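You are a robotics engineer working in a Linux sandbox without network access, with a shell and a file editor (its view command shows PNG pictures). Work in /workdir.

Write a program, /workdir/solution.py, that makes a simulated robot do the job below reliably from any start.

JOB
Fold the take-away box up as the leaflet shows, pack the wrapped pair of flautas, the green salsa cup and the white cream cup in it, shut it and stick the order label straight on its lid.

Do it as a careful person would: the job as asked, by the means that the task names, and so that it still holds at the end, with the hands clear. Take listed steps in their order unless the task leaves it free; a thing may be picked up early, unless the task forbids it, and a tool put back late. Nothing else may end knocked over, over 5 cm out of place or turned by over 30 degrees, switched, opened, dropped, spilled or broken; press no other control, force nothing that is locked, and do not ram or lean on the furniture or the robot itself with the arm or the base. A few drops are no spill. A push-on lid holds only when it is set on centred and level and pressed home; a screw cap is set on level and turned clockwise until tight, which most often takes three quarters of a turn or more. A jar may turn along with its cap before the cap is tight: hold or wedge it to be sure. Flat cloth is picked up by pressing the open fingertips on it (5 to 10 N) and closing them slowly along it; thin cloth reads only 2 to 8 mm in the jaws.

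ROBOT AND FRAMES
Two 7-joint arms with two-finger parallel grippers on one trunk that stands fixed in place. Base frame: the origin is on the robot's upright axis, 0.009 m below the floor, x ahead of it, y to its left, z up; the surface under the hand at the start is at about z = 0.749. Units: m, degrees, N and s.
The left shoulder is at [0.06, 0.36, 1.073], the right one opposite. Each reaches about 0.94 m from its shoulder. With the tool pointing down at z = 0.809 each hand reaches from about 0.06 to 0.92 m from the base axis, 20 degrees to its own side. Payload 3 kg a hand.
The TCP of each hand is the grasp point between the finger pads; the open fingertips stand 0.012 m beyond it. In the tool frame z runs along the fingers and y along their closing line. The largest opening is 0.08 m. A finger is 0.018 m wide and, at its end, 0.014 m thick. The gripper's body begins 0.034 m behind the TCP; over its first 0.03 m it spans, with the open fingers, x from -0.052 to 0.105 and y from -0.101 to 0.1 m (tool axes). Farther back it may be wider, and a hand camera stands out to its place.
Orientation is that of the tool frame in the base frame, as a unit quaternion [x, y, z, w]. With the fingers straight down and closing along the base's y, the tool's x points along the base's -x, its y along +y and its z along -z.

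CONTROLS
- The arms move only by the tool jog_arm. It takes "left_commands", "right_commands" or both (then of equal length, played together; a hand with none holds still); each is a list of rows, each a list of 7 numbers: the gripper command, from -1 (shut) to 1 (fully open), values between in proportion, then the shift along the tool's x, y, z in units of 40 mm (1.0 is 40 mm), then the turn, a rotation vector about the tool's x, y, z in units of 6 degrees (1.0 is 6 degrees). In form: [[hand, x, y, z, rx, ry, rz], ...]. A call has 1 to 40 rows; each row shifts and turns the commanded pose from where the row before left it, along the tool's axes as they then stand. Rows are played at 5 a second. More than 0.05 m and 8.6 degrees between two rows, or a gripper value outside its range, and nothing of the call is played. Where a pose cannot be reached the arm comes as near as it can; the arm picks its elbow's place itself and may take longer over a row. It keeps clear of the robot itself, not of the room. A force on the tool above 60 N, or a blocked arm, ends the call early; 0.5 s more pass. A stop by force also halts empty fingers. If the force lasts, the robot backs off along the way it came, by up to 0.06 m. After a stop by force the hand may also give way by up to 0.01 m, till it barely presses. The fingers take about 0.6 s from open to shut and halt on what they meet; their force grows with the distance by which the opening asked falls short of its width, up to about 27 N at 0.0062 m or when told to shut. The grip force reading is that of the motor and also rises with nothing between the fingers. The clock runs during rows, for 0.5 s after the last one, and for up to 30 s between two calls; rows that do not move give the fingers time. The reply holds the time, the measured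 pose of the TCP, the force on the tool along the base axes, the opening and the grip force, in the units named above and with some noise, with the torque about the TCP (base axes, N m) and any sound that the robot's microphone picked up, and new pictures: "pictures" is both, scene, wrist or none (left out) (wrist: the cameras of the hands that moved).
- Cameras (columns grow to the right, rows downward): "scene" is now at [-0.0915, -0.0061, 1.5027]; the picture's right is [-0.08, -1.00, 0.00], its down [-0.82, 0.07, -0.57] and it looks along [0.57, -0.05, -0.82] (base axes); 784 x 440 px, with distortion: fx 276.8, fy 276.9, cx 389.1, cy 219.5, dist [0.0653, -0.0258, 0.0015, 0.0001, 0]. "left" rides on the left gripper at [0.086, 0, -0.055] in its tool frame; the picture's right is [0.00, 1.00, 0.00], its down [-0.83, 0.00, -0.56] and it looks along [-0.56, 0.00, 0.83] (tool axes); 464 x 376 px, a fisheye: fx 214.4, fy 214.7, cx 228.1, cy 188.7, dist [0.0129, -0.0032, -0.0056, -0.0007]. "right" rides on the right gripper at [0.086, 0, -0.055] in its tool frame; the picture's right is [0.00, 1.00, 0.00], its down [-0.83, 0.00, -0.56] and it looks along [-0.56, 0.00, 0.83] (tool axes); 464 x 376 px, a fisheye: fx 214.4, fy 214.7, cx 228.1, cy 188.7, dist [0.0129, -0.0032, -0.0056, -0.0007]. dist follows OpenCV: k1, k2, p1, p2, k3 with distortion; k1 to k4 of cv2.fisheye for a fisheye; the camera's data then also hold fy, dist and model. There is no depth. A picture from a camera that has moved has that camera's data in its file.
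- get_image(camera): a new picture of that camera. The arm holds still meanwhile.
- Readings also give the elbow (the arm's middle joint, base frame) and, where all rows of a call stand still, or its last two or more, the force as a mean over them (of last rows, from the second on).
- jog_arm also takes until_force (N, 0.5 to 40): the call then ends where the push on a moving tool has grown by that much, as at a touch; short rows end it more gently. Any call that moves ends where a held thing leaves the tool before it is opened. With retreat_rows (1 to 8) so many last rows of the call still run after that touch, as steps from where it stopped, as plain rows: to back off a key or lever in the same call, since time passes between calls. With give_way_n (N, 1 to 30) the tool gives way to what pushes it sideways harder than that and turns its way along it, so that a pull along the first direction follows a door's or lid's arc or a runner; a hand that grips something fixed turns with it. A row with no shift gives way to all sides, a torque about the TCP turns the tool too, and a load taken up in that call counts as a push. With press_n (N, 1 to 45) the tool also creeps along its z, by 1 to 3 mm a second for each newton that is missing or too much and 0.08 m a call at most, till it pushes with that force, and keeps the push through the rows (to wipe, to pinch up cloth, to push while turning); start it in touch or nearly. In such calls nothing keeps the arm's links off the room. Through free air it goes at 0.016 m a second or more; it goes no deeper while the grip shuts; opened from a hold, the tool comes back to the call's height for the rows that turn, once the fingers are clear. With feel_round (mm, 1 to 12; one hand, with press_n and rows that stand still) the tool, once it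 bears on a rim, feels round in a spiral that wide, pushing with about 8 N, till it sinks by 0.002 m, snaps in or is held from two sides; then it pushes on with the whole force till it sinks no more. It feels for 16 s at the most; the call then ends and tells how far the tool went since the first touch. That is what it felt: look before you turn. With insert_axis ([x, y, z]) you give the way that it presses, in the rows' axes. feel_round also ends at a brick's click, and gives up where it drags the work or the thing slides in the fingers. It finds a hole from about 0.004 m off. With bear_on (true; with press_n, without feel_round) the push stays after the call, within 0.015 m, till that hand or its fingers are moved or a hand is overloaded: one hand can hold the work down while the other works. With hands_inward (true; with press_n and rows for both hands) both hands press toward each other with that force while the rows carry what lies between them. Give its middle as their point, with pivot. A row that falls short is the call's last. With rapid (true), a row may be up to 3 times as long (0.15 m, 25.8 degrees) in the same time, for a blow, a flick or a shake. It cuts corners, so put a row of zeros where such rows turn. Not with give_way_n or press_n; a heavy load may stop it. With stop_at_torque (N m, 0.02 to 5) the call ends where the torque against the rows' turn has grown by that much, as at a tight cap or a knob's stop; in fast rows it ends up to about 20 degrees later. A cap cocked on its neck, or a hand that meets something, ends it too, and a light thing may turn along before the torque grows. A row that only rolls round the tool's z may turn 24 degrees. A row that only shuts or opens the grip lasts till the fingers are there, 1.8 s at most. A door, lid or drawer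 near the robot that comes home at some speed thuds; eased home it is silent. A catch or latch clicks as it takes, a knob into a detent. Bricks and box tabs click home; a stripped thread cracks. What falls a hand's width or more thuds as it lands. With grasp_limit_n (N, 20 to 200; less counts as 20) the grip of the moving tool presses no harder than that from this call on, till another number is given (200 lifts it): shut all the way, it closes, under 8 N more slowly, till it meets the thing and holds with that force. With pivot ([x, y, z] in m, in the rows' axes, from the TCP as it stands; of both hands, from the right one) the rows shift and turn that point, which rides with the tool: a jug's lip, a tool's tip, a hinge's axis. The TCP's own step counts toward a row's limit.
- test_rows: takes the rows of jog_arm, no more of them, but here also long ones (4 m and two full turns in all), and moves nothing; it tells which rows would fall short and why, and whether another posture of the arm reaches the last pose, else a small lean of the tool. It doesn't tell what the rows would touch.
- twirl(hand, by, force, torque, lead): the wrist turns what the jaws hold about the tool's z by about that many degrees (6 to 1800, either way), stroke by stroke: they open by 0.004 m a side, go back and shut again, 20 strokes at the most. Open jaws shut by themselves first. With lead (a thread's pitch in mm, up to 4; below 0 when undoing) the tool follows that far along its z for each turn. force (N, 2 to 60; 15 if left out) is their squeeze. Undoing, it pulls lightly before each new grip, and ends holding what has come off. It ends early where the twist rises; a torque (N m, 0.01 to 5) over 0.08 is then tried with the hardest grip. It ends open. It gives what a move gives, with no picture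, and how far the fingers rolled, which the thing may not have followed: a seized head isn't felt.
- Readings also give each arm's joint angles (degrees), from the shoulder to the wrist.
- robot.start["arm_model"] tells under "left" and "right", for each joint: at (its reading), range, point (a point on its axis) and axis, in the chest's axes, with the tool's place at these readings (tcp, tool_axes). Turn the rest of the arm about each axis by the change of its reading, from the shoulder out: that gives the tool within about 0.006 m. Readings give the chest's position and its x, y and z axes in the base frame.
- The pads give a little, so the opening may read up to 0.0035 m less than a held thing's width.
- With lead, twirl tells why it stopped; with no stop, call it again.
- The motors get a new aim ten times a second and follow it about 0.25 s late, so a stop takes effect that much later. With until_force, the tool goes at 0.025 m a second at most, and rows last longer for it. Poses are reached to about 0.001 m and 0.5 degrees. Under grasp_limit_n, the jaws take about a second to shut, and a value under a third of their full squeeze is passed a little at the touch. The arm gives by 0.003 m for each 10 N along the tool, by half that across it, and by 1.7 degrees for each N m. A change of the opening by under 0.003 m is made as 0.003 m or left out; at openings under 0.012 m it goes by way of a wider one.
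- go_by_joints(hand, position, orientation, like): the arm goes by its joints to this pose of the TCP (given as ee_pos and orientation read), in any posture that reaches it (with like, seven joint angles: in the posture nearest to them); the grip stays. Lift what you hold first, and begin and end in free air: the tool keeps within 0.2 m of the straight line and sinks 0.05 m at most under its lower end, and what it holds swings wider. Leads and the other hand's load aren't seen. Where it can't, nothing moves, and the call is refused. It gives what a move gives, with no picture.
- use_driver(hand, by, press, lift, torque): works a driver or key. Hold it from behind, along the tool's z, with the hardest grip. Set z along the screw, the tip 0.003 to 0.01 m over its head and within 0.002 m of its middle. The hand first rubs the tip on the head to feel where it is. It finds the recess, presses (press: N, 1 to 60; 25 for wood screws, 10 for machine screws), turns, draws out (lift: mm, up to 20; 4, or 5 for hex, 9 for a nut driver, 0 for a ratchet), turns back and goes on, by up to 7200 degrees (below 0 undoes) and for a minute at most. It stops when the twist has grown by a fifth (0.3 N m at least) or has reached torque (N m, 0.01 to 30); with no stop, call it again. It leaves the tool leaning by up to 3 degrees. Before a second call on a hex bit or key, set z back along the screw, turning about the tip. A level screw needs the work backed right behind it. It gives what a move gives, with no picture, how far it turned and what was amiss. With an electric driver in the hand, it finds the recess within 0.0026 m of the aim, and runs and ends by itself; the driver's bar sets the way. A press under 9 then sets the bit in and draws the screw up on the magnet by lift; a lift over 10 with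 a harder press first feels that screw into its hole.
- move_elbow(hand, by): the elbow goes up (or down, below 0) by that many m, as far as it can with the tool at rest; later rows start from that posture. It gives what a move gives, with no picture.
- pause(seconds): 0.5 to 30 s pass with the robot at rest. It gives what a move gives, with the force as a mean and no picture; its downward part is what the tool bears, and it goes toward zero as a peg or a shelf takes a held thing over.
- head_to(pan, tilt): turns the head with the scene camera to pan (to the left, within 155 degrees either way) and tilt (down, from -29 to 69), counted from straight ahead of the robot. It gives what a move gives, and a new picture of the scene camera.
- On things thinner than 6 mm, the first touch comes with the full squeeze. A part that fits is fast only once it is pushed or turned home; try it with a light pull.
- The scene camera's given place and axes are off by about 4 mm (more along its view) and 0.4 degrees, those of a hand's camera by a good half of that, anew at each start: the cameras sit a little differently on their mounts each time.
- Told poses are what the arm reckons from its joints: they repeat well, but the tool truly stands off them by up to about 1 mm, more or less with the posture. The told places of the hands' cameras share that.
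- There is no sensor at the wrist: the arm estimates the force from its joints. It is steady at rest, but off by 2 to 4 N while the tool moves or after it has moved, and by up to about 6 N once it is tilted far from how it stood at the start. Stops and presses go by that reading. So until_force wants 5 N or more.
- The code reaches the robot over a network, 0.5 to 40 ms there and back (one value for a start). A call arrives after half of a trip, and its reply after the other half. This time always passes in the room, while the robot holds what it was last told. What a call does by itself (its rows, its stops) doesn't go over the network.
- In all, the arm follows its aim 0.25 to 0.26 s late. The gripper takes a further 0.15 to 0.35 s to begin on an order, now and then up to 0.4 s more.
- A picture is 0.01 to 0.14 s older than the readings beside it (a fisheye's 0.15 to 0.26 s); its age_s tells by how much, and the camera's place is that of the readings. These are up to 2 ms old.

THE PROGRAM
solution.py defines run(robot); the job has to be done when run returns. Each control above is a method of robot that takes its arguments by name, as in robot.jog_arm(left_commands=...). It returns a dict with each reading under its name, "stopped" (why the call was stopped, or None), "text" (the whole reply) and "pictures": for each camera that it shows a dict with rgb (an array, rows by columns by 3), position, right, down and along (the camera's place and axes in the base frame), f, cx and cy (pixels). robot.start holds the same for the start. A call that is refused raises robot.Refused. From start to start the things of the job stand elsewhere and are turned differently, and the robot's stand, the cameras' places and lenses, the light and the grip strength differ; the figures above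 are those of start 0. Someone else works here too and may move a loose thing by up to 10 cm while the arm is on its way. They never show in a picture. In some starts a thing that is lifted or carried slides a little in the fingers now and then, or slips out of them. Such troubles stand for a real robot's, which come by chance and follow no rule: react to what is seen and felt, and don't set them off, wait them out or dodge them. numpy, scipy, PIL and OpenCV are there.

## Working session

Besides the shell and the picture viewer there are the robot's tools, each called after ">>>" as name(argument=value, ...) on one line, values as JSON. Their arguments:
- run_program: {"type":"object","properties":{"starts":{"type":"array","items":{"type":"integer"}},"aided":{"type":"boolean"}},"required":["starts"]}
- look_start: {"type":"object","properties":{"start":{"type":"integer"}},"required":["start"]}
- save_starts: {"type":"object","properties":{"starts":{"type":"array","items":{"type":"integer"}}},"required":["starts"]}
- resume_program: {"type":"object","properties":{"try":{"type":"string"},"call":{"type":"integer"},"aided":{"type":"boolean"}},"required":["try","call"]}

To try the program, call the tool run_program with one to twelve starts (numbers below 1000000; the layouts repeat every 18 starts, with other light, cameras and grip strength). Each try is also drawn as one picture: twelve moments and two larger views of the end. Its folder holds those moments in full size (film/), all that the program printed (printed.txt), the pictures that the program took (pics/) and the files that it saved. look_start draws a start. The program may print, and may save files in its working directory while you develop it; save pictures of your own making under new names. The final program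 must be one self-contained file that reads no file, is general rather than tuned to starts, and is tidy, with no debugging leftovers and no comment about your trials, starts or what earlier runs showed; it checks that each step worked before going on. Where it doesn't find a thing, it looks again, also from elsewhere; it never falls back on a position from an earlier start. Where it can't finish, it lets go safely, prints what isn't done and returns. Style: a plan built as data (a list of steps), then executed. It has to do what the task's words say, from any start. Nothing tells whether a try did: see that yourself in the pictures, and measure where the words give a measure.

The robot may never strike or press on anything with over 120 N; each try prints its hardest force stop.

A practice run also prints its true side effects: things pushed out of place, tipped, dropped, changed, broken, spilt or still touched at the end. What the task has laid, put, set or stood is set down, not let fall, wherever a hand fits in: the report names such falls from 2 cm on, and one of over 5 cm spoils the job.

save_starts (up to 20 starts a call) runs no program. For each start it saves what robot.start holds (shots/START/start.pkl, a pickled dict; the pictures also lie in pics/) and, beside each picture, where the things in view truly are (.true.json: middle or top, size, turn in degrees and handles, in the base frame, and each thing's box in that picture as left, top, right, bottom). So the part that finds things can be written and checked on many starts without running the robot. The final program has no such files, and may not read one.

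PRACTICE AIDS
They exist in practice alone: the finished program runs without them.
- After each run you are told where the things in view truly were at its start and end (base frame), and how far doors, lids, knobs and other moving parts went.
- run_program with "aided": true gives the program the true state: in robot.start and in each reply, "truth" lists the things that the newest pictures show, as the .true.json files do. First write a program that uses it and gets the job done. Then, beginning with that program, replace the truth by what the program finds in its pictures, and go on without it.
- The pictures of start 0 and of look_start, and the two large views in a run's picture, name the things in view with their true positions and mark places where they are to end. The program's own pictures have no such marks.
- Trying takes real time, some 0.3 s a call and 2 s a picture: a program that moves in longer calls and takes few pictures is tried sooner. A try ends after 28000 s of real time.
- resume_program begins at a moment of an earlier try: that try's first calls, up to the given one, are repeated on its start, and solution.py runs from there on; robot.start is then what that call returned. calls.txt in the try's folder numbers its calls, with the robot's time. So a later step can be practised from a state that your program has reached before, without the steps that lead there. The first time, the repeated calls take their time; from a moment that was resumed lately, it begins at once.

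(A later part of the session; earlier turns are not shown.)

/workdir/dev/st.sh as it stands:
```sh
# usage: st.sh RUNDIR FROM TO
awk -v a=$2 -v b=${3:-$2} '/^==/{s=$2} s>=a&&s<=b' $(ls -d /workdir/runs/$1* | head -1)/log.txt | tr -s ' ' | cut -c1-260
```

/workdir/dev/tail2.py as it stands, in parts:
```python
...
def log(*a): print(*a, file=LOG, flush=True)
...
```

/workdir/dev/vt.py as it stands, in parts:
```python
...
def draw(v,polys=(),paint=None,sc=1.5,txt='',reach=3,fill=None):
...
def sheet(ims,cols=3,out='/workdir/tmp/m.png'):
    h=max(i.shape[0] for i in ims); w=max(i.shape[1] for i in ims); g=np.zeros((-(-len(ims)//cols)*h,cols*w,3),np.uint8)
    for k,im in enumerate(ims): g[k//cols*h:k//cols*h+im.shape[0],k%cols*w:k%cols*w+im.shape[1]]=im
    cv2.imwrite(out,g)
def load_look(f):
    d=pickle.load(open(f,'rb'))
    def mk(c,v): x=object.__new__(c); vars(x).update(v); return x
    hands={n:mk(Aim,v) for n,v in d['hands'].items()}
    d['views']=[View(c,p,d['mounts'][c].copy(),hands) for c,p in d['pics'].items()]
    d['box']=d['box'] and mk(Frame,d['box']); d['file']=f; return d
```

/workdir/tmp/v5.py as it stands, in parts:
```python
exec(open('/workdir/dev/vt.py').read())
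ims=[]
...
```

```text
truly, at the end (base frame, m): take-away box middle [0.45, -0.02, 0.75], turned -90.0 degrees; wrapped pair of flautas middle [0.581, 0.287, 0.77], turned -91.0 degrees; take-away box inside top [0.454, -0.02, 0.752], turned -90.0 degrees; green salsa cup middle [0.479, 0.327, 0.769], turned -91.0 degrees; white cream cup middle [0.479, 0.25, 0.769], turned -91.0 degrees; order label middle [0.404, -0.467, 0.824], turned -87.0 degrees; take-away box front wall middle [0.388, -0.021, 0.782], turned to 89.5 degrees (shut 90.0, open 0.0); take-away box right wall top middle [0.45, -0.116, 0.814], turned to 85.7 degrees (shut 90.0, open 0.0); take-away box left wall top middle [0.449, 0.075, 0.813], turned to 90.7 degrees (shut 90.0, open 0.0); take-away box back wall middle [0.511, -0.02, 0.782], turned to 89.9 degrees (shut 90.0, open 0.0); take-away box right inner wall middle [0.45, -0.112, 0.783], turned to 93.6 degrees (shut 90.0, open 0.0); take-away box left inner wall middle [0.449, 0.071, 0.782], turned to 88.6 degrees (shut 90.0, open 0.0); take-away box right outer wall middle [0.45, -0.119, 0.782], turned to 89.6 degrees (shut 90.0, open 0.0); take-away box left outer wall middle [0.449, 0.078, 0.782], turned to 89.6 degrees (shut 90.0, open 0.0); take-away box lid middle [0.562, -0.02, 0.845], turned to -58.3 degrees (shut 90.0, open 0.0); take-away box right lid wing middle [0.552, -0.11, 0.865], turned to 81.3 degrees (shut 90.0, open 0.0)
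truly, parts that move: take-away box right back ear turns from 90 (shut) to 0 (open) degrees: 0 at the start, 0 to 132.1 on the way, 89.5 at the end; take-away box right wall top turns from 90 (shut) to 0 (open) degrees: 0 at the start, 0 to 99.2 on the way, 85.7 at the end; take-away box right outer wall turns from 90 (shut) to 0 (open) degrees: 0 at the start, -0.1 to 90.8 on the way, 89.6 at the end; take-away box right inner wall turns from 90 (shut) to 0 (open) degrees: 0 at the start, 0 to 114.1 on the way, 93.6 at the end; take-away box right lid wing turns from 90 (shut) to 0 (open) degrees: 0 at the start, 0 to 145.6 on the way, 81.3 at the end; take-away box right front ear turns from 90 (shut) to 0 (open) degrees: -0 at the start, -0 to 140.8 on the way, 89.5 at the end; take-away box back wall turns from 90 (shut) to 0 (open) degrees: -0 at the start, -0 to 134.7 on the way, 89.9 at the end; take-away box lid turns from 90 (shut) to 0 (open) degrees: 0 at the start, -99.8 to 3.7 on the way, -58.3 at the end
Trying to pack the flautas: the flautas are not in the fingers
Trying to pack the flautas: the flautas are not in the fingers
Trying to pack the flautas: the flautas are not in the fingers
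Trying to pack the flautas: the flautas are not in the fingers

start 30: the program ran to its end; ended at 651 s after 427 calls; force stops 0; side effects: none; picture: runs/112_start30/film.png
truly, at the start (base frame, m): take-away box middle [0.587, -0.03, 0.735], turned -119.0 degrees; wrapped pair of flautas middle [0.617, 0.378, 0.754], turned -74.0 degrees; take-away box inside top [0.591, -0.032, 0.736], turned -119.0 degrees; green salsa cup middle [0.517, 0.39, 0.754], turned -74.0 degrees; white cream cup middle [0.538, 0.314, 0.754], turned -74.0 degrees; order label middle [0.573, -0.389, 0.809], turned -72.0 degrees; take-away box right back ear middle [0.608, -0.182, 0.735], turned to 0.0 degrees (shut 90.0, open 0.0); take-away box right outer wall middle [0.524, -0.144, 0.735], turned to 0.0 degrees (shut 90.0, open 0.0); take-away box back wall middle [0.669, -0.075, 0.735], turned to -0.0 degrees (shut 90.0, open 0.0); take-away box right lid wing middle [0.696, -0.217, 0.735], turned to 0.0 degrees (shut 90.0, open 0.0); take-away box right wall top middle [0.507, -0.175, 0.735], turned to 0.0 degrees (shut 90.0, open 0.0); take-away box right inner wall middle [0.491, -0.205, 0.735], turned to 0.0 degrees (shut 90.0, open 0.0); take-away box lid middle [0.749, -0.119, 0.735], turned to -0.0 degrees (shut 90.0, open 0.0); label feeder middle [0.597, -0.381, 0.771], turned -72.0 degrees; take-away box right front ear middle [0.448, -0.093, 0.735], turned to -0.0 degrees (shut 90.0, open 0.0); pink prep board middle [0.565, 0.363, 0.737], turned -74.0 degrees
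truly, at the end (base frame, m): order label middle [0.497, -0.057, 0.797], turned -90.0 degrees; take-away box right wall top middle [0.496, -0.117, 0.798], turned to 88.8 degrees (shut 90.0, open 0.0); take-away box lid middle [0.497, -0.022, 0.796], turned to 91.5 degrees (shut 90.0, open 0.0); take-away box left wall top middle [0.496, 0.073, 0.798], turned to 89.9 degrees (shut 90.0, open 0.0); take-away box back wall middle [0.557, -0.022, 0.767], turned to 90.7 degrees (shut 90.0, open 0.0); take-away box right outer wall middle [0.496, -0.121, 0.767], turned to 89.6 degrees (shut 90.0, open 0.0); take-away box right lid wing middle [0.497, -0.11, 0.772], turned to 89.1 degrees (shut 90.0, open 0.0); take-away box right inner wall middle [0.496, -0.114, 0.767], turned to 90.6 degrees (shut 90.0, open 0.0); take-away box left inner wall middle [0.496, 0.069, 0.767], turned to 89.4 degrees (shut 90.0, open 0.0); take-away box left outer wall middle [0.496, 0.076, 0.767], turned to 89.6 degrees (shut 90.0, open 0.0); take-away box tuck flap middle [0.438, -0.022, 0.765], turned to 88.1 degrees (shut 90.0, open 0.0); take-away box front wall middle [0.434, -0.022, 0.766], turned to 89.4 degrees (shut 90.0, open 0.0); label feeder middle [0.597, -0.381, 0.771], turned -72.0 degrees; pink prep board middle [0.565, 0.362, 0.737], turned -74.0 degrees; box leaflet middle [0.983, 0.065, 0.866], turned -90.0 degrees
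truly, parts that move: take-away box right back ear turns from 90 (shut) to 0 (open) degrees: 0 at the start, 0 to 130.6 on the way, 89.5 at the end; take-away box right outer wall turns from 90 (shut) to 0 (open) degrees: 0 at the start, 0 to 90.8 on the way, 89.6 at the end; take-away box back wall turns from 90 (shut) to 0 (open) degrees: -0 at the start, -0 to 134.8 on the way, 90.7 at the end; take-away box right lid wing turns from 90 (shut) to 0 (open) degrees: 0 at the start, 0 to 145.6 on the way, 89.1 at the end; take-away box right wall top turns from 90 (shut) to 0 (open) degrees: 0 at the start, 0 to 99.4 on the way, 88.8 at the end; take-away box right inner wall turns from 90 (shut) to 0 (open) degrees: 0 at the start, 0 to 109.6 on the way, 90.6 at the end; take-away box lid turns from 90 (shut) to 0 (open) degrees: -0 at the start, -98 to 91.5 on the way, 91.5 at the end; take-away box right front ear turns from 90 (shut) to 0 (open) degrees: -0 at the start, -0 to 139.6 on the way, 89.5 at the end

start 31: the program ran to its end; ended at 457 s after 302 calls; force stops 0; side effects: order flautas broken; picture: runs/112_start31/film.png
truly, at the start (base frame, m): take-away box middle [0.533, 0.114, 0.746], turned -134.0 degrees; wrapped pair of flautas middle [0.5, 0.517, 0.765], turned -22.0 degrees; take-away box inside top [0.536, 0.111, 0.748], turned -134.0 degrees; green salsa cup middle [0.428, 0.447, 0.765], turned -22.0 degrees; white cream cup middle [0.502, 0.417, 0.765], turned -22.0 degrees; order label middle [0.533, -0.37, 0.82], turned -63.0 degrees; take-away box right back ear middle [0.515, -0.038, 0.746], turned to 0.0 degrees (shut 90.0, open 0.0); take-away box right lid wing middle [0.591, -0.094, 0.746],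 turned to 0.0 degrees (shut 90.0, open 0.0); take-away box back wall middle [0.6, 0.05, 0.746], turned to -0.0 degrees (shut 90.0, open 0.0); take-away box right outer wall middle [0.443, 0.02, 0.746], turned to 0.0 degrees (shut 90.0, open 0.0); pink prep board middle [0.48, 0.468, 0.749], turned -22.0 degrees; take-away box lid middle [0.666, -0.013, 0.746], turned to 0.0 degrees (shut 90.0, open 0.0); take-away box right wall top middle [0.419, -0.006, 0.746], turned to 0.0 degrees (shut 90.0, open 0.0); take-away box right inner wall middle [0.396, -0.03, 0.746], turned to 0.0 degrees (shut 90.0, open 0.0); take-away box tuck flap middle [0.73, -0.074, 0.746], turned to -0.0 degrees (shut 90.0, open 0.0); take-away box right front ear middle [0.382, 0.088, 0.746], turned to -0.0 degrees (shut 90.0, open 0.0)
truly, at the end (base frame, m): take-away box middle [0.453, -0.019, 0.746], turned -90.0 degrees; wrapped pair of flautas middle [0.5, 0.518, 0.765], turned -23.0 degrees; take-away box inside top [0.457, -0.019, 0.748], turned -90.0 degrees; green salsa cup middle [0.428, 0.447, 0.765], turned -22.0 degrees; white cream cup middle [0.502, 0.417, 0.765], turned -22.0 degrees; order label middle [0.533, -0.37, 0.82], turned -63.0 degrees; take-away box front wall middle [0.391, -0.019, 0.778], turned to 89.5 degrees (shut 90.0, open 0.0); take-away box right wall top middle [0.453, -0.114, 0.81], turned to 80.0 degrees (shut 90.0, open 0.0); take-away box left wall top middle [0.453, 0.077, 0.81], turned to 89.1 degrees (shut 90.0, open 0.0); take-away box back wall middle [0.515, -0.019, 0.778], turned to 89.6 degrees (shut 90.0, open 0.0); take-away box right inner wall middle [0.453, -0.11, 0.78], turned to 99.3 degrees (shut 90.0, open 0.0); take-away box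 left inner wall middle [0.453, 0.073, 0.779], turned to 90.3 degrees (shut 90.0, open 0.0); take-away box right outer wall middle [0.453, -0.117, 0.778], turned to 89.6 degrees (shut 90.0, open 0.0); take-away box left outer wall middle [0.453, 0.08, 0.778], turned to 89.6 degrees (shut 90.0, open 0.0); take-away box lid middle [0.566, -0.019, 0.84], turned to -58.5 degrees (shut 90.0, open 0.0); take-away box right lid wing middle [0.555, -0.109, 0.861], turned to 82.1 degrees (shut 90.0, open 0.0)
truly, parts that move: take-away box right back ear turns from 90 (shut) to 0 (open) degrees: 0 at the start, 0 to 131.9 on the way, 89.5 at the end; take-away box right lid wing turns from 90 (shut) to 0 (open) degrees: 0 at the start, -0.7 to 147.1 on the way, 82.1 at the end; take-away box back wall turns from 90 (shut) to 0 (open) degrees: -0 at the start, -0 to 134.5 on the way, 89.6 at the end; take-away box right outer wall turns from 90 (shut) to 0 (open) degrees: 0 at the start, 0 to 90.9 on the way, 89.6 at the end; take-away box lid turns from 90 (shut) to 0 (open) degrees: 0 at the start, -99.8 to 4.5 on the way, -58.5 at the end; take-away box right wall top turns from 90 (shut) to 0 (open) degrees: 0 at the start, 0 to 99.3 on the way, 80 at the end; take-away box right inner wall turns from 90 (shut) to 0 (open) degrees: 0 at the start, 0 to 118 on the way, 99.3 at the end; take-away box tuck flap turns from 90 (shut) to 0 (open) degrees: -0 at the start, -0 to 124.2 on the way, 69 at the end
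Trying to pack the flautas: the flautas are not in the fingers
Trying to pack the flautas: the flautas are not in the fingers
Trying to pack the flautas: the flautas are not in the fingers
Trying to pack the flautas: the flautas are not in the fingers

start 32: the program ran to its end; ended at 648 s after 434 calls; force stops 0; side effects: none; picture: runs/112_start32/film.png
truly, at the start (base frame, m): take-away box middle [0.506, -0.002, 0.741], turned -96.0 degrees; wrapped pair of flautas middle [0.502, 0.328, 0.76], turned -78.0 degrees; take-away box inside top [0.509, -0.003, 0.743], turned -96.0 degrees; green salsa cup middle [0.4, 0.346, 0.76], turned -78.0 degrees; white cream cup middle [0.415, 0.272, 0.76], turned -78.0 degrees; order label middle [0.583, -0.401, 0.815], turned -75.0 degrees; take-away box right outer wall middle [0.491, -0.131, 0.741], turned to 0.0 degrees (shut 90.0, open 0.0); take-away box right wall top middle [0.487, -0.166, 0.741], turned to 0.0 degrees (shut 90.0, open 0.0); take-away box right back ear middle [0.583, -0.134, 0.741], turned to 0.0 degrees (shut 90.0, open 0.0); take-away box right inner wall middle [0.483, -0.2, 0.741], turned to 0.0 degrees (shut 90.0, open 0.0); take-away box right front ear middle [0.401, -0.113, 0.741], turned to -0.0 degrees (shut 90.0, open 0.0); pink prep board middle [0.447, 0.317, 0.743], turned -78.0 degrees; striped tortilla cloth middle [0.669, 0.491, 0.758], its own corners [[0.778, 0.464, 0.744], [0.72, 0.539, 0.747], [0.624, 0.459, 0.747], [0.707, 0.49, 0.762]], 19% lying open; take-away box back wall middle [0.598, -0.013, 0.741], turned to -0.0 degrees (shut 90.0, open 0.0); take-away box front wall middle [0.413, 0.008, 0.741], turned to 0.0 degrees (shut 90.0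, open 0.0); take-away box left inner wall middle [0.528, 0.196, 0.741], turned to 0.0 degrees (shut 90.0, open 0.0)
truly, at the end (base frame, m): order label middle [0.453, -0.061, 0.804], turned -91.0 degrees; take-away box right wall top middle [0.452, -0.12, 0.804], turned to 88.0 degrees (shut 90.0, open 0.0); take-away box lid middle [0.453, -0.025, 0.802], turned to 91.5 degrees (shut 90.0, open 0.0); take-away box left wall top middle [0.452, 0.07, 0.804], turned to 90.9 degrees (shut 90.0, open 0.0); take-away box back wall middle [0.513, -0.025, 0.773], turned to 90.7 degrees (shut 90.0, open 0.0); take-away box right outer wall middle [0.451, -0.123, 0.773], turned to 89.6 degrees (shut 90.0, open 0.0); take-away box right lid wing middle [0.452, -0.112, 0.778], turned to 89.1 degrees (shut 90.0, open 0.0); take-away box right inner wall middle [0.452, -0.116, 0.773], turned to 91.3 degrees (shut 90.0, open 0.0); take-away box left inner wall middle [0.452, 0.067, 0.773], turned to 88.5 degrees (shut 90.0, open 0.0); take-away box left outer wall middle [0.452, 0.074, 0.773], turned to 89.6 degrees (shut 90.0, open 0.0); take-away box tuck flap middle [0.393, -0.025, 0.771], turned to 88.1 degrees (shut 90.0, open 0.0); take-away box front wall middle [0.39, -0.024, 0.772], turned to 89.4 degrees (shut 90.0, open 0.0); label feeder middle [0.608, -0.395, 0.777], turned -75.0 degrees; pink prep board middle [0.448, 0.321, 0.743], turned -79.0 degrees; box leaflet middle [0.905, 0.101, 0.872], turned -89.0 degrees
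truly, parts that move: take-away box right outer wall turns from 90 (shut) to 0 (open) degrees: 0 at the start, 0 to 90.8 on the way, 89.6 at the end; take-away box right wall top turns from 90 (shut) to 0 (open) degrees: 0 at the start, 0 to 99.3 on the way, 88 at the end; take-away box right back ear turns from 90 (shut) to 0 (open) degrees: 0 at the start, 0 to 131.4 on the way, 89.5 at the end; take-away box right inner wall turns from 90 (shut) to 0 (open) degrees: 0 at the start, 0 to 116.7 on the way, 91.3 at the end; take-away box right front ear turns from 90 (shut) to 0 (open) degrees: -0 at the start, -0 to 142.3 on the way, 89.5 at the end; take-away box back wall turns from 90 (shut) to 0 (open) degrees: -0 at the start, -0 to 135.7 on the way, 90.7 at the end; take-away box front wall turns from 90 (shut) to 0 (open) degrees: 0 at the start, -14.5 to 90 on the way, 89.4 at the end; take-away box left inner wall turns from 90 (shut) to 0 (open) degrees: 0 at the start, 0 to 111.7 on the way, 88.5 at the end

start 33: the program ran to its end; ended at 650 s after 431 calls; force stops 0; side effects: none; picture: runs/112_start33/film.png
truly, at the start (base frame, m): take-away box middle [0.488, -0.171, 0.737], turned -62.0 degrees; wrapped pair of flautas middle [0.589, 0.214, 0.757], turned 85.0 degrees; take-away box inside top [0.492, -0.169, 0.739], turned -62.0 degrees; green salsa cup middle [0.679, 0.163, 0.756], turned 85.0 degrees; white cream cup middle [0.686, 0.249, 0.756], turned 85.0 degrees; order label middle [0.495, -0.491, 0.811], turned -102.0 degrees; take-away box right outer wall middle [0.55, -0.285, 0.737], turned to 0.0 degrees (shut 90.0, open 0.0); take-away box right wall top middle [0.566, -0.316, 0.737], turned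 to 0.0 degrees (shut 90.0, open 0.0); take-away box right front ear middle [0.466, -0.322, 0.737], turned to -0.0 degrees (shut 90.0, open 0.0); take-away box right inner wall middle [0.583, -0.346, 0.737], turned to 0.0 degrees (shut 90.0, open 0.0); take-away box right back ear middle [0.627, -0.235, 0.737], turned to 0.0 degrees (shut 90.0, open 0.0); label feeder middle [0.52, -0.497, 0.773], turned -102.0 degrees; pink prep board middle [0.643, 0.209, 0.74], turned 85.0 degrees; take-away box front wall middle [0.407, -0.215, 0.737], turned to 0.0 degrees (shut 90.0, open 0.0); take-away box back wall middle [0.57, -0.127, 0.737], turned to -0.0 degrees (shut 90.0, open 0.0); take-away box left lid wing middle [0.599, 0.014, 0.737], turned to 0.0 degrees (shut 90.0, open 0.0)
truly, at the end (base frame, m): order label middle [0.45, -0.056, 0.8], turned -91.0 degrees; take-away box right wall top middle [0.45, -0.115, 0.8], turned to 89.8 degrees (shut 90.0, open 0.0); take-away box lid middle [0.452, -0.02, 0.798], turned to 91.5 degrees (shut 90.0, open 0.0); take-away box left wall top middle [0.452, 0.076, 0.8], turned to 89.0 degrees (shut 90.0, open 0.0); take-away box back wall middle [0.512, -0.02, 0.769], turned to 90.7 degrees (shut 90.0, open 0.0); take-away box right outer wall middle [0.45, -0.118, 0.769], turned to 89.6 degrees (shut 90.0, open 0.0); take-away box right lid wing middle [0.451, -0.107, 0.775], turned to 89.1 degrees (shut 90.0, open 0.0); take-away box right inner wall middle [0.45, -0.111, 0.769], turned to 89.6 degrees (shut 90.0, open 0.0); take-away box left inner wall middle [0.452, 0.072, 0.769], turned to 90.3 degrees (shut 90.0, open 0.0); take-away box left outer wall middle [0.452, 0.079, 0.769], turned to 89.6 degrees (shut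 90.0, open 0.0); take-away box tuck flap middle [0.392, -0.019, 0.768], turned to 88.1 degrees (shut 90.0, open 0.0); take-away box front wall middle [0.389, -0.019, 0.769], turned to 89.3 degrees (shut 90.0, open 0.0); pink prep board middle [0.644, 0.21, 0.74], turned 86.0 degrees; label feeder middle [0.521, -0.497, 0.773], turned -102.0 degrees
truly, parts that move: take-away box right outer wall turns from 90 (shut) to 0 (open) degrees: 0 at the start, 0 to 90.8 on the way, 89.6 at the end; take-away box right wall top turns from 90 (shut) to 0 (open) degrees: 0 at the start, 0 to 99.1 on the way, 89.8 at the end; take-away box right front ear turns from 90 (shut) to 0 (open) degrees: -0 at the start, -0 to 141 on the way, 89.5 at the end; take-away box right inner wall turns from 90 (shut) to 0 (open) degrees: 0 at the start, 0 to 108.2 on the way, 89.6 at the end; take-away box right back ear turns from 90 (shut) to 0 (open) degrees: 0 at the start, 0 to 131.2 on the way, 89.5 at the end; take-away box front wall turns from 90 (shut) to 0 (open) degrees: 0 at the start, -14.1 to 89.6 on the way, 89.3 at the end; take-away box back wall turns from 90 (shut) to 0 (open) degrees: -0 at the start, -0 to 134.9 on the way, 90.7 at the end; take-away box left lid wing turns from 90 (shut) to 0 (open) degrees: 0 at the start, -4.1 to 145.2 on the way, 89.1 at the end

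start 34: the program ran to its end; ended at 651 s after 434 calls; force stops 0; side effects: none; picture: runs/112_start34/film.png
truly, at the start (base frame, m): take-away box middle [0.429, -0.102, 0.738], turned -96.0 degrees; wrapped pair of flautas middle [0.469, 0.309, 0.757], turned -12.0 degrees; take-away box inside top [0.433, -0.103, 0.739], turned -96.0 degrees; green salsa cup middle [0.41, 0.23, 0.758], turned -12.0 degrees; white cream cup middle [0.49, 0.213, 0.758], turned -12.0 degrees; order label middle [0.426, -0.557, 0.811], turned -72.0 degrees; striped tortilla cloth middle [0.695, 0.37, 0.754], its own corners [[0.8, 0.332, 0.74], [0.75, 0.413, 0.743], [0.646, 0.344, 0.744], [0.732, 0.366, 0.759]], 19% lying open; pink prep board middle [0.458, 0.258, 0.74], turned -12.0 degrees; take-away box right back ear middle [0.507, -0.234, 0.738], turned to 0.0 degrees (shut 90.0, open 0.0); take-away box right outer wall middle [0.415, -0.232, 0.738], turned to 0.0 degrees (shut 90.0, open 0.0); take-away box right wall top middle [0.412, -0.266, 0.738], turned to 0.0 degrees (shut 90.0, open 0.0); take-away box right lid wing middle [0.602, -0.232, 0.738], turned to 0.0 degrees (shut 90.0, open 0.0); take-away box right inner wall middle [0.408, -0.3, 0.738], turned to 0.0 degrees (shut 90.0, open 0.0); take-away box back wall middle [0.522, -0.112, 0.738], turned to -0.0 degrees (shut 90.0, open 0.0); take-away box lid middle [0.613, -0.122, 0.738], turned to -0.0 degrees (shut 90.0, open 0.0); take-away box right front ear middle [0.325, -0.214, 0.738], turned to -0.0 degrees (shut 90.0, open 0.0)
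truly, at the end (base frame, m): order label middle [0.446, -0.057, 0.8], turned -91.0 degrees; take-away box right wall top middle [0.446, -0.117, 0.801], turned to 88.6 degrees (shut 90.0, open 0.0); take-away box lid middle [0.447, -0.021, 0.798], turned to 91.5 degrees (shut 90.0, open 0.0); take-away box left wall top middle [0.447, 0.074, 0.801], turned to 90.8 degrees (shut 90.0, open 0.0); take-away box back wall middle [0.508, -0.022, 0.769], turned to 90.7 degrees (shut 90.0, open 0.0); take-away box right outer wall middle [0.446, -0.12, 0.77], turned to 89.6 degrees (shut 90.0, open 0.0); take-away box right lid wing middle [0.446, -0.109, 0.775], turned to 89.1 degrees (shut 90.0, open 0.0); take-away box right inner wall middle [0.446, -0.113, 0.77], turned to 90.7 degrees (shut 90.0, open 0.0); take-away box left inner wall middle [0.447, 0.07, 0.77], turned to 88.5 degrees (shut 90.0, open 0.0); take-away box left outer wall middle [0.447, 0.077, 0.77], turned to 89.6 degrees (shut 90.0, open 0.0); take-away box tuck flap middle [0.388, -0.021, 0.768], turned to 88.1 degrees (shut 90.0, open 0.0); take-away box front wall middle [0.385, -0.021, 0.769], turned to 89.4 degrees (shut 90.0, open 0.0); pink prep board middle [0.458, 0.258, 0.74], turned -12.0 degrees; label feeder middle [0.451, -0.549, 0.774], turned -72.0 degrees; box leaflet middle [0.892, -0.057, 0.869], turned -93.0 degrees; striped tortilla cloth middle [0.695, 0.37, 0.754], its own corners [[0.8, 0.332, 0.74], [0.75, 0.413, 0.743], [0.646, 0.344, 0.744], [0.732, 0.366, 0.759]], 19% lying open
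truly, parts that move: take-away box right back ear turns from 90 (shut) to 0 (open) degrees: 0 at the start, 0 to 132.1 on the way, 89.5 at the end; take-away box right outer wall turns from 90 (shut) to 0 (open) degrees: 0 at the start, 0 to 90.6 on the way, 89.6 at the end; take-away box right wall top turns from 90 (shut) to 0 (open) degrees: 0 at the start, 0 to 99.2 on the way, 88.6 at the end; take-away box right lid wing turns from 90 (shut) to 0 (open) degrees: 0 at the start, 0 to 145.1 on the way, 89.1 at the end; take-away box right inner wall turns from 90 (shut) to 0 (open) degrees: 0 at the start, 0 to 113 on the way, 90.7 at the end; take-away box back wall turns from 90 (shut) to 0 (open) degrees: -0 at the start, -0 to 135.2 on the way, 90.7 at the end; take-away box lid turns from 90 (shut) to 0 (open) degrees: -0 at the start, -99.9 to 91.5 on the way, 91.5 at the end; take-away box right front ear turns from 90 (shut) to 0 (open) degrees: -0 at the start, -0 to 139 on the way, 89.5 at the end

start 35: the program ran to its end; ended at 670 s after 445 calls; force stops 0; side effects: none; picture: runs/112_start35/film.png
truly, at the start (base frame, m): take-away box middle [0.583, -0.175, 0.742], turned -84.0 degrees; wrapped pair of flautas middle [0.595, 0.194, 0.762], turned -101.0 degrees; take-away box inside top [0.587, -0.175, 0.744], turned -84.0 degrees; green salsa cup middle [0.513, 0.254, 0.762], turned -101.0 degrees; white cream cup middle [0.497, 0.169, 0.762], turned -101.0 degrees; order label middle [0.576, -0.539, 0.816], turned -102.0 degrees; take-away box right front ear middle [0.506, -0.307, 0.742], turned to -0.0 degrees (shut 90.0, open 0.0); take-away box right outer wall middle [0.598, -0.304, 0.742], turned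 to 0.0 degrees (shut 90.0, open 0.0); take-away box right wall top middle [0.602, -0.339, 0.742], turned to 0.0 degrees (shut 90.0, open 0.0); take-away box front wall middle [0.491, -0.185, 0.742], turned to 0.0 degrees (shut 90.0, open 0.0); take-away box right inner wall middle [0.606, -0.373, 0.742], turned to 0.0 degrees (shut 90.0, open 0.0); pink prep board middle [0.543, 0.204, 0.745], turned -101.0 degrees; take-away box right back ear middle [0.688, -0.286, 0.742], turned to 0.0 degrees (shut 90.0, open 0.0); take-away box back wall middle [0.676, -0.164, 0.742], turned to -0.0 degrees (shut 90.0, open 0.0); take-away box left front ear middle [0.478, -0.064, 0.742], turned to -0.0 degrees (shut 90.0, open 0.0); take-away box left outer wall middle [0.568, -0.046, 0.742], turned to 0.0 degrees (shut 90.0, open 0.0)
truly, at the end (base frame, m): order label middle [0.463, -0.073, 0.805], turned -90.0 degrees; take-away box right wall top middle [0.461, -0.133, 0.805], turned to 89.3 degrees (shut 90.0, open 0.0); take-away box lid middle [0.461, -0.038, 0.803], turned to 91.5 degrees (shut 90.0, open 0.0); take-away box left wall top middle [0.46, 0.057, 0.805], turned to 88.1 degrees (shut 90.0, open 0.0); take-away box back wall middle [0.522, -0.037, 0.774], turned to 90.7 degrees (shut 90.0, open 0.0); take-away box right outer wall middle [0.461, -0.136, 0.774], turned to 89.6 degrees (shut 90.0, open 0.0); take-away box right lid wing middle [0.462, -0.125, 0.779], turned to 89.1 degrees (shut 90.0, open 0.0); take-away box right inner wall middle [0.461, -0.129, 0.774], turned to 90.1 degrees (shut 90.0, open 0.0); take-away box left inner wall middle [0.46, 0.054, 0.774], turned to 91.2 degrees (shut 90.0, open 0.0); take-away box left outer wall middle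 [0.46, 0.061, 0.774], turned to 89.6 degrees (shut 90.0, open 0.0); take-away box tuck flap middle [0.402, -0.038, 0.772], turned to 88.1 degrees (shut 90.0, open 0.0); take-away box front wall middle [0.399, -0.038, 0.773], turned to 89.4 degrees (shut 90.0, open 0.0); pink prep board middle [0.543, 0.204, 0.745], turned -101.0 degrees; label feeder middle [0.602, -0.544, 0.778], turned -102.0 degrees
truly, parts that move: take-away box right front ear turns from 90 (shut) to 0 (open) degrees: -0 at the start, -0 to 140.3 on the way, 89.5 at the end; take-away box right outer wall turns from 90 (shut) to 0 (open) degrees: 0 at the start, 0 to 90.6 on the way, 89.6 at the end; take-away box right wall top turns from 90 (shut) to 0 (open) degrees: 0 at the start, 0 to 99.1 on the way, 89.3 at the end; take-away box front wall turns from 90 (shut) to 0 (open) degrees: 0 at the start, -13.2 to 89.6 on the way, 89.4 at the end; take-away box right inner wall turns from 90 (shut) to 0 (open) degrees: 0 at the start, 0 to 108.6 on the way, 90.1 at the end; take-away box right back ear turns from 90 (shut) to 0 (open) degrees: 0 at the start, 0 to 130.2 on the way, 89.5 at the end; take-away box back wall turns from 90 (shut) to 0 (open) degrees: -0 at the start, -0 to 134.6 on the way, 90.7 at the end; take-away box left front ear turns from 90 (shut) to 0 (open) degrees: -0 at the start, -0 to 139.6 on the way, 89.5 at the end
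Trying to pack the flautas: the flautas are not in the fingers
```

```bash
cd /workdir
cp -r src tmp/src_112
for s in 26 31 35; do echo "## $s"; sh dev/st.sh 112_start$s 25 | grep -v "look\|cup\|box \|flautas \[" | grep "0 0 8\]\|0 0 20\]\|0 0 100\]\|-20 0 110\|TROUBLE\|stop" | cut -c1-170; done; for d in runs/112*; do echo $d $(sh dev/st.sh $(basename $d) 25 | grep "0 0 8\]\|0 0 100\]" | sed -n 2,3p | cut -c1-40) $(sh dev/st.sh $(basename $d) 15 | grep -o "g[0-9]*$\|g[0-9]* $" | head -1); done
```

```text
## 26
 t359 L[0 0 8] w67.0 
 t361 L[0 0 8] w48.4 
 t362 L[0 0 20] w48.4 
 t364 L[0 0 100] w48.4 
 t367 L[-20 0 110] w48.4 
TROUBLE the flautas are not in the fingers
 t386 L[0 0 8] w67.0 
 t387 L[0 0 8] w48.0 
 t388 L[0 0 20] w48.0 
 t390 L[0 0 100] w48.0 
 t393 L[-20 0 110] w48.0 
TROUBLE the flautas are not in the fingers
 t411 L[0 0 8] w67.0 
 t413 L[0 0 8] w45.9 
 t414 L[0 0 20] w45.9 
 t415 L[0 0 100] w45.9 
 t418 L[-20 0 110] w45.9 
TROUBLE the flautas are not in the fingers
 t437 L[0 0 8] w67.0 
 t439 L[0 0 8] w45.9 
 t440 L[0 0 20] w45.9 
 t441 L[0 0 100] w45.9 
 t444 L[-20 0 110] d[1 -2 -2] w45.9 
TROUBLE the flautas are not in the fingers
## 31
 t368 L[0 0 8] w67.0 
 t370 L[0 0 8] w48.6 
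 t371 L[0 0 20] w48.6 
 t372 L[0 0 100] w48.6 
 t377 L[-20 0 110] d[-2 1 -3] w48.6 
TROUBLE the flautas are not in the fingers
 t394 L[0 0 8] w67.0 
 t396 L[0 0 8] w47.9 
 t397 L[0 0 20] w47.9 
 t398 L[0 0 100] w47.9 
 t403 L[-20 0 110] d[1 1 -4] w47.9 
TROUBLE the flautas are not in the fingers
 t420 L[0 0 8] w67.0 
 t422 L[0 0 8] w46.1 
 t423 L[0 0 20] w46.1 
 t424 L[0 0 100] w46.1 
 t429 L[-20 0 110] d[2 1 0] w46.1 
TROUBLE the flautas are not in the fingers
 t446 L[0 0 8] w67.0 
 t447 L[0 0 8] w46.1 
 t448 L[0 0 20] w46.1 
 t450 L[0 0 100] w46.1 
 t454 L[-20 0 110] d[-0 -0 -3] w46.1 
TROUBLE the flautas are not in the fingers
## 35
 t356 L[0 0 8] w66.9 
 t358 L[0 0 8] w49.0 g2 
 t359 L[0 0 20] w49.0 g2 
 t361 L[0 0 100] w47.9 
 t364 L[-20 0 110] w47.9 
TROUBLE the flautas are not in the fingers
 t383 L[0 0 8] w66.9 
 t384 L[0 0 8] w48.6 
 t385 L[0 0 20] w48.6 
 t387 L[0 0 100] w48.6 
 t390 L[-20 0 110] w48.6 g2 
runs/112_start26 t361 L[0 0 8] w48.4 t364 L[0 0 100] w48.4 g64
runs/112_start30 t364 L[0 0 8] w48.6 g5 t366 L[0 0 100] w48.6 g5 g47
runs/112_start31 t370 L[0 0 8] w48.6 t372 L[0 0 100] w48.6 g57
runs/112_start32 t359 L[0 0 8] w47.3 g4 t361 L[0 0 100] w47.3 g4 g61
runs/112_start33 t366 L[0 0 8] w47.8 t368 L[0 0 100] w47.8 g2 g67
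runs/112_start34 t362 L[0 0 8] w48.4 g4 t365 L[0 0 100] w48.4 g3 g48
runs/112_start35 t358 L[0 0 8] w49.0 g2 t361 L[0 0 100] w47.9 g21
runs/112_start54 t355 L[0 0 8] w48.7 g4 t357 L[0 0 100] w48.7 g4 g59
runs/112_start55 t361 L[0 0 8] w48.8 g5 t364 L[0 0 100] w48.8 g6 g57
runs/112_start57 t362 L[0 0 8] w47.9 g7 t364 L[0 0 100] d[-0 1 -18] w47.9 g7 le g54
runs/112_start63 t388 L[0 0 8] w48.2 g3 t390 L[0 0 100] w48.2 g2 g40
runs/112_start65 t366 L[0 0 8] w49.2 g8 t368 L[0 0 100] w49.2 g8 g57
```

```bash
cd /workdir && sh dev/st.sh 112_start26 25 | head -22 | cut -c1-200; grep -n "RWT=\|^==" runs/112_start31/log.txt | sed 's/look.*\(RIW=[0-9]*\).*\(RWT=[0-9]*\).*/\1 \2/' | cut -c1-60 | sed -n 8,45p | tr '\n' ';'; cat > tmp/v6.py <<'E'
exec(open('/workdir/dev/vt.py').read())
import re
ims=[]
for r in ('112_start26','112_start31','112_start35'):
    L=open('runs/%s/log.txt'%r).read().split('== 25')[1].split('== 26')[0]
    n=re.findall(r'L\[0 0 40\].*\n\s+look (\d+)',L)
    for k in (n+n[-1:]*3)[:4]:
        v=load_look('runs/%s/look%03d.pkl'%(r,int(k)))['views'][0]; im=draw(v,sc=2)[60:480,240:700].copy(); cv2.putText(im,r+' '+k,(4,16),0,.5,(0,255,255),1); ims.append(im)
sheet(ims,4)
E
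python tmp/v6.py
```

```text
== 25 pack the flautas @208
 t349 L[532 287 939] w80.0 
 look 18 left box[0 1 1] y-0 t0 BW=90 L=-58 LLW=82 RIW=94 RLW=81 RWT=86
 flautas [578 287 -91] err [-1. 0.3 0. ]
 salsa cup [481 326 0] err [ 2. -0.7 0. ]
 cream cup [479 251 0] err [-0. 1.3 0. ]
 t353 L[0 0 110] w70.1 
 look 19 left box[0 1 1] y-0 t0 BW=91 LLW=82 RIW=94 RLW=81 RWT=86
 flautas [581 288 -91] err [2. 1.3 0. ]
 t356 L[0 0 40] w70.1 
 look 20 left box[0 1 1] y-0 t0 BW=91 LLW=82 RIW=94 RLW=81 RWT=86
 flautas [581 286 -90] err [ 2. -0.7 1. ]
 t358 L[0 0 36] w67.0 
 t359 L[0 0 8] w67.0 
 t361 L[0 0 8] w48.4 
 t362 L[0 0 20] w48.4 
 t364 L[0 0 100] w48.4 
 t367 L[-20 0 110] w48.4 
 look 21 right box[0 1 1] y-0 t0 BW=90 RIW=94 RWT=86
 box [451 -21 1] moved 2 err [ 0.7 -0.8 1. ] 
 look 22 left box[0 1 1] y-0 t0 BW=90 RIW=94 RWT=86
TROUBLE the flautas are not in the fingers
94:== 7 square the right side @86;101:== 8 lock the right side @92;109:== 9 change hands @101;117:   RIW=99 RWT=82;119:== 10 fold the left ears @110;131:   RIW=99 RWT=81;133:== 11 raise the left side @123;142:== 12 stand the left side @131;149:== 13 lock the left side @137;157:== 14 let go @145;162:== 15 hold the left wall @149;163:   RIW=99 RWT=80;171:== 16 make room @159;175:== 17 fold the right wing @162;184:== 18 let go @170;188:== 19 hold the right wall @173;189:   RIW=99 RWT=80;192:   RIW=99 RWT=80;197:== 20 make room @183;201:== 21 fold the left wing @186;207:   RIW=100 RWT=80;209:== 22 make room @193;213:== 23 fold the tuck flap @196;224:   RIW=100 RWT=80;226:== 24 let go @208;230:== 25 pack the flautas @211;232:   RIW=99 RWT=80;237:   RIW=99 RWT=80;240:   RIW=99 RWT=80;248:   RIW=99 RWT=80;250:   RIW=99 RWT=80;252:   RIW=99 RWT=80;255:   RIW=99 RWT=80;260:   RIW=99 RWT=80;263:   RIW=99 RWT=80;271:   RIW=99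 RWT=80;273:   RIW=99 RWT=80;275:   RIW=99 RWT=80;
```

View /workdir/tmp/m.png

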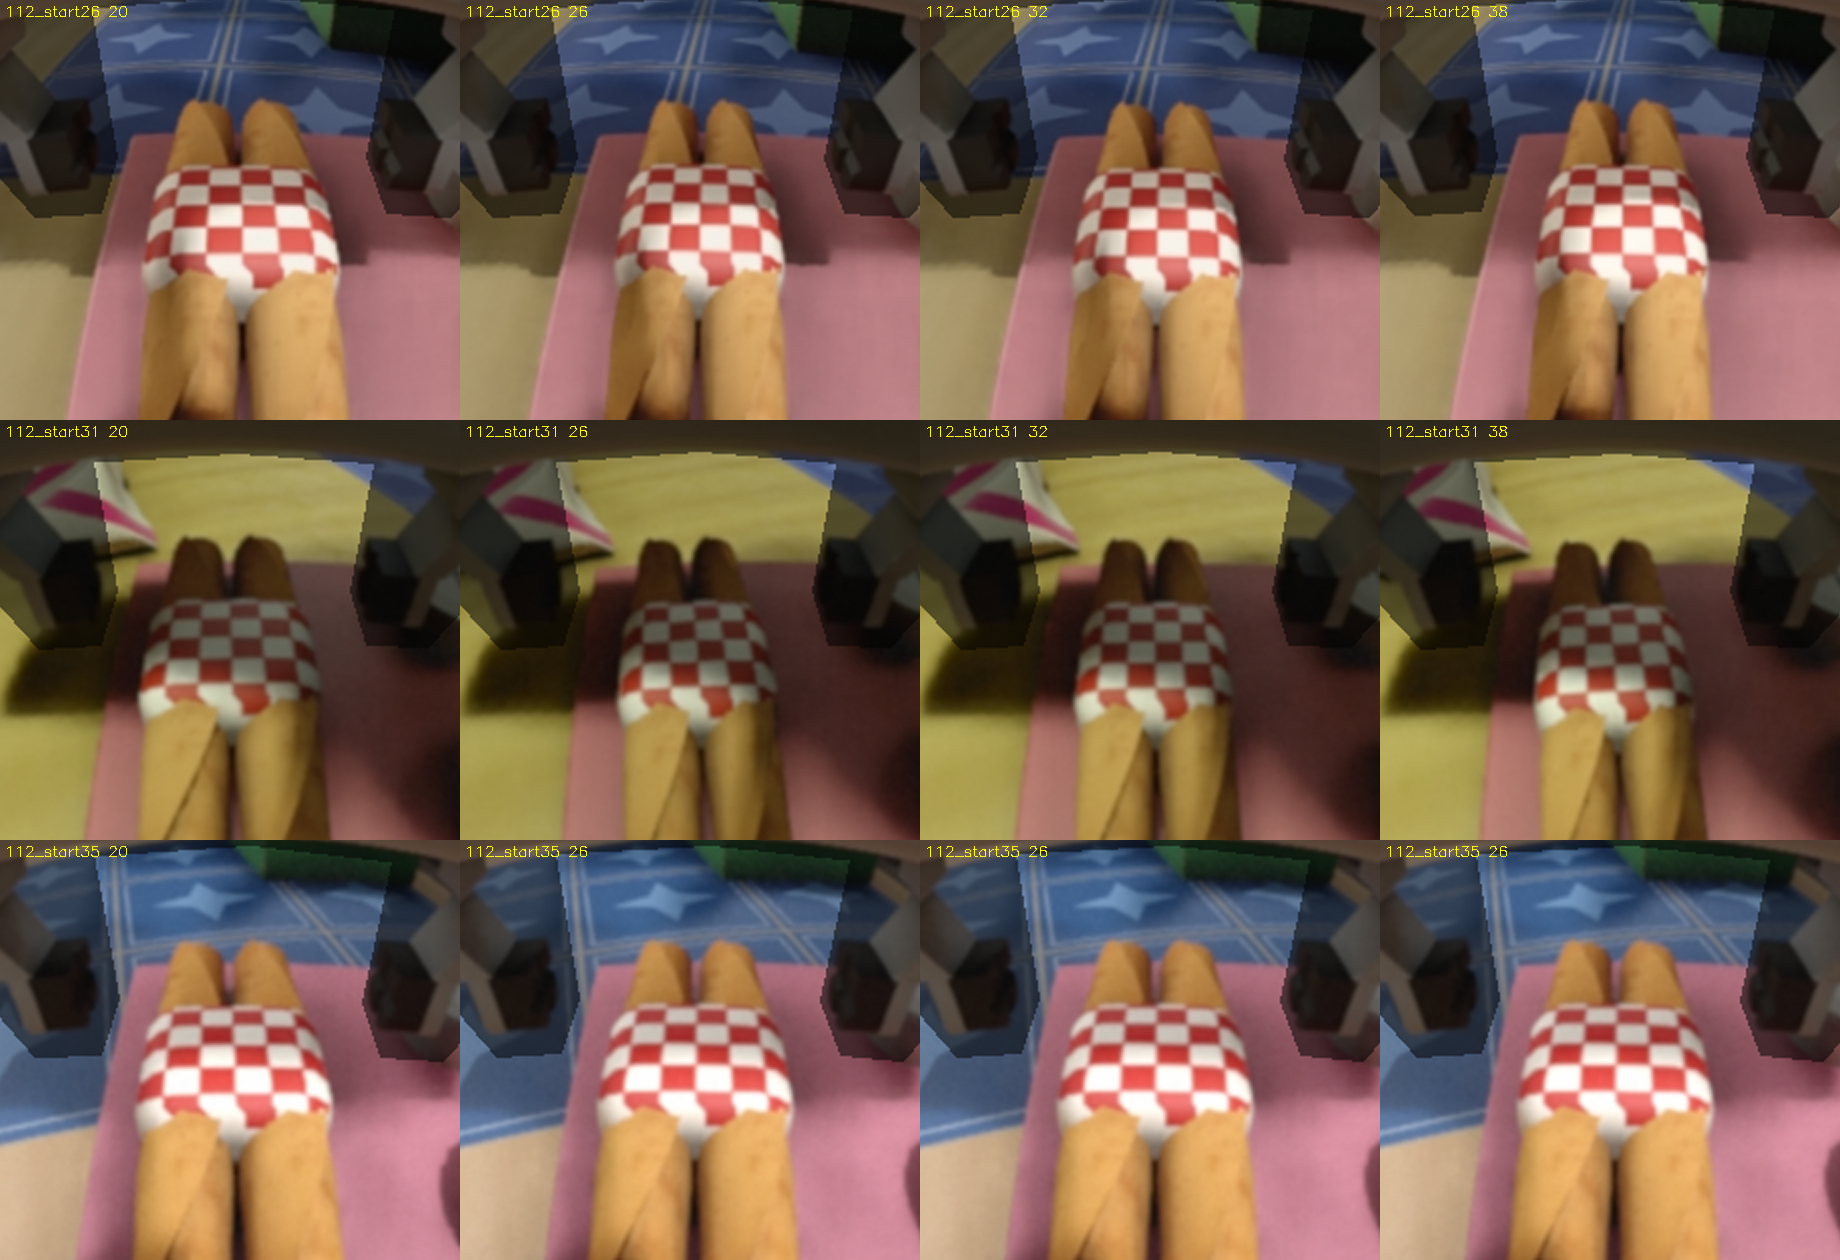

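```bash
cd /workdir && ls -d runs/10[1-7]* | tr '\n' ' '; cat tmp/e104.py; ls tmp/e10*.py; for d in runs/101* ; do echo "# $d"; cat $d/printed.txt | cut -c1-700 | head -12; done
```

```text
runs/101_start54 runs/101_start57 runs/101_start58 runs/101_start63 runs/101_start7 runs/102_start57 runs/102_start63 runs/102_start7 runs/103_start3 runs/104_start54 runs/104_start57 runs/104_start63 runs/104_start7 runs/105_start63 runs/106_start63 runs/107_start63 def curve(job):
    A,E,R=job.arms,job.eyes,job.robot
    E.box.origin[2]=1000*R.all[TRUE_NAME[FLAUTAS]]['foot_top_z'][0]-8
    job.hover_over(FLAUTAS,70); spot=job.reach_round(FLAUTAS,50,8); hand=job.hand(LEFT,spot)
    def rd(): return '%.1f/%.0f%s'%(A.width(LEFT)-50,A.squeeze(LEFT),'L' if 'left the tool' in A.reading['text'] else '')
    for grip,n in ((47,20),(48,8),(46,6),(48,2)):
        s=[]
        for k in range(n):
            job.close_softly(spot,7.5,50,grip); a=rd()
            hand(upright(0,0,20,grip),speed=100); b=rd(); A.rest(0.5); hand(upright(0,0,8,grip),speed=30,until_force=8); c=rd()
            s.append((a+'>' if k<3 else '')+b+('>'+c if c[:4]!=b[:4] else ''))
        log('CURVE',grip,' '.join(s))
    hand(upright(0,0,8,80),wait=3)
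PLAN=[PLAN[0],step('curve',curve)]
tmp/e101.py
tmp/e102.py
tmp/e103.py
tmp/e104.py
tmp/e108.py
tmp/e109.py
# runs/101_start54
# runs/101_start57
# runs/101_start58
# runs/101_start63
# runs/101_start7
```

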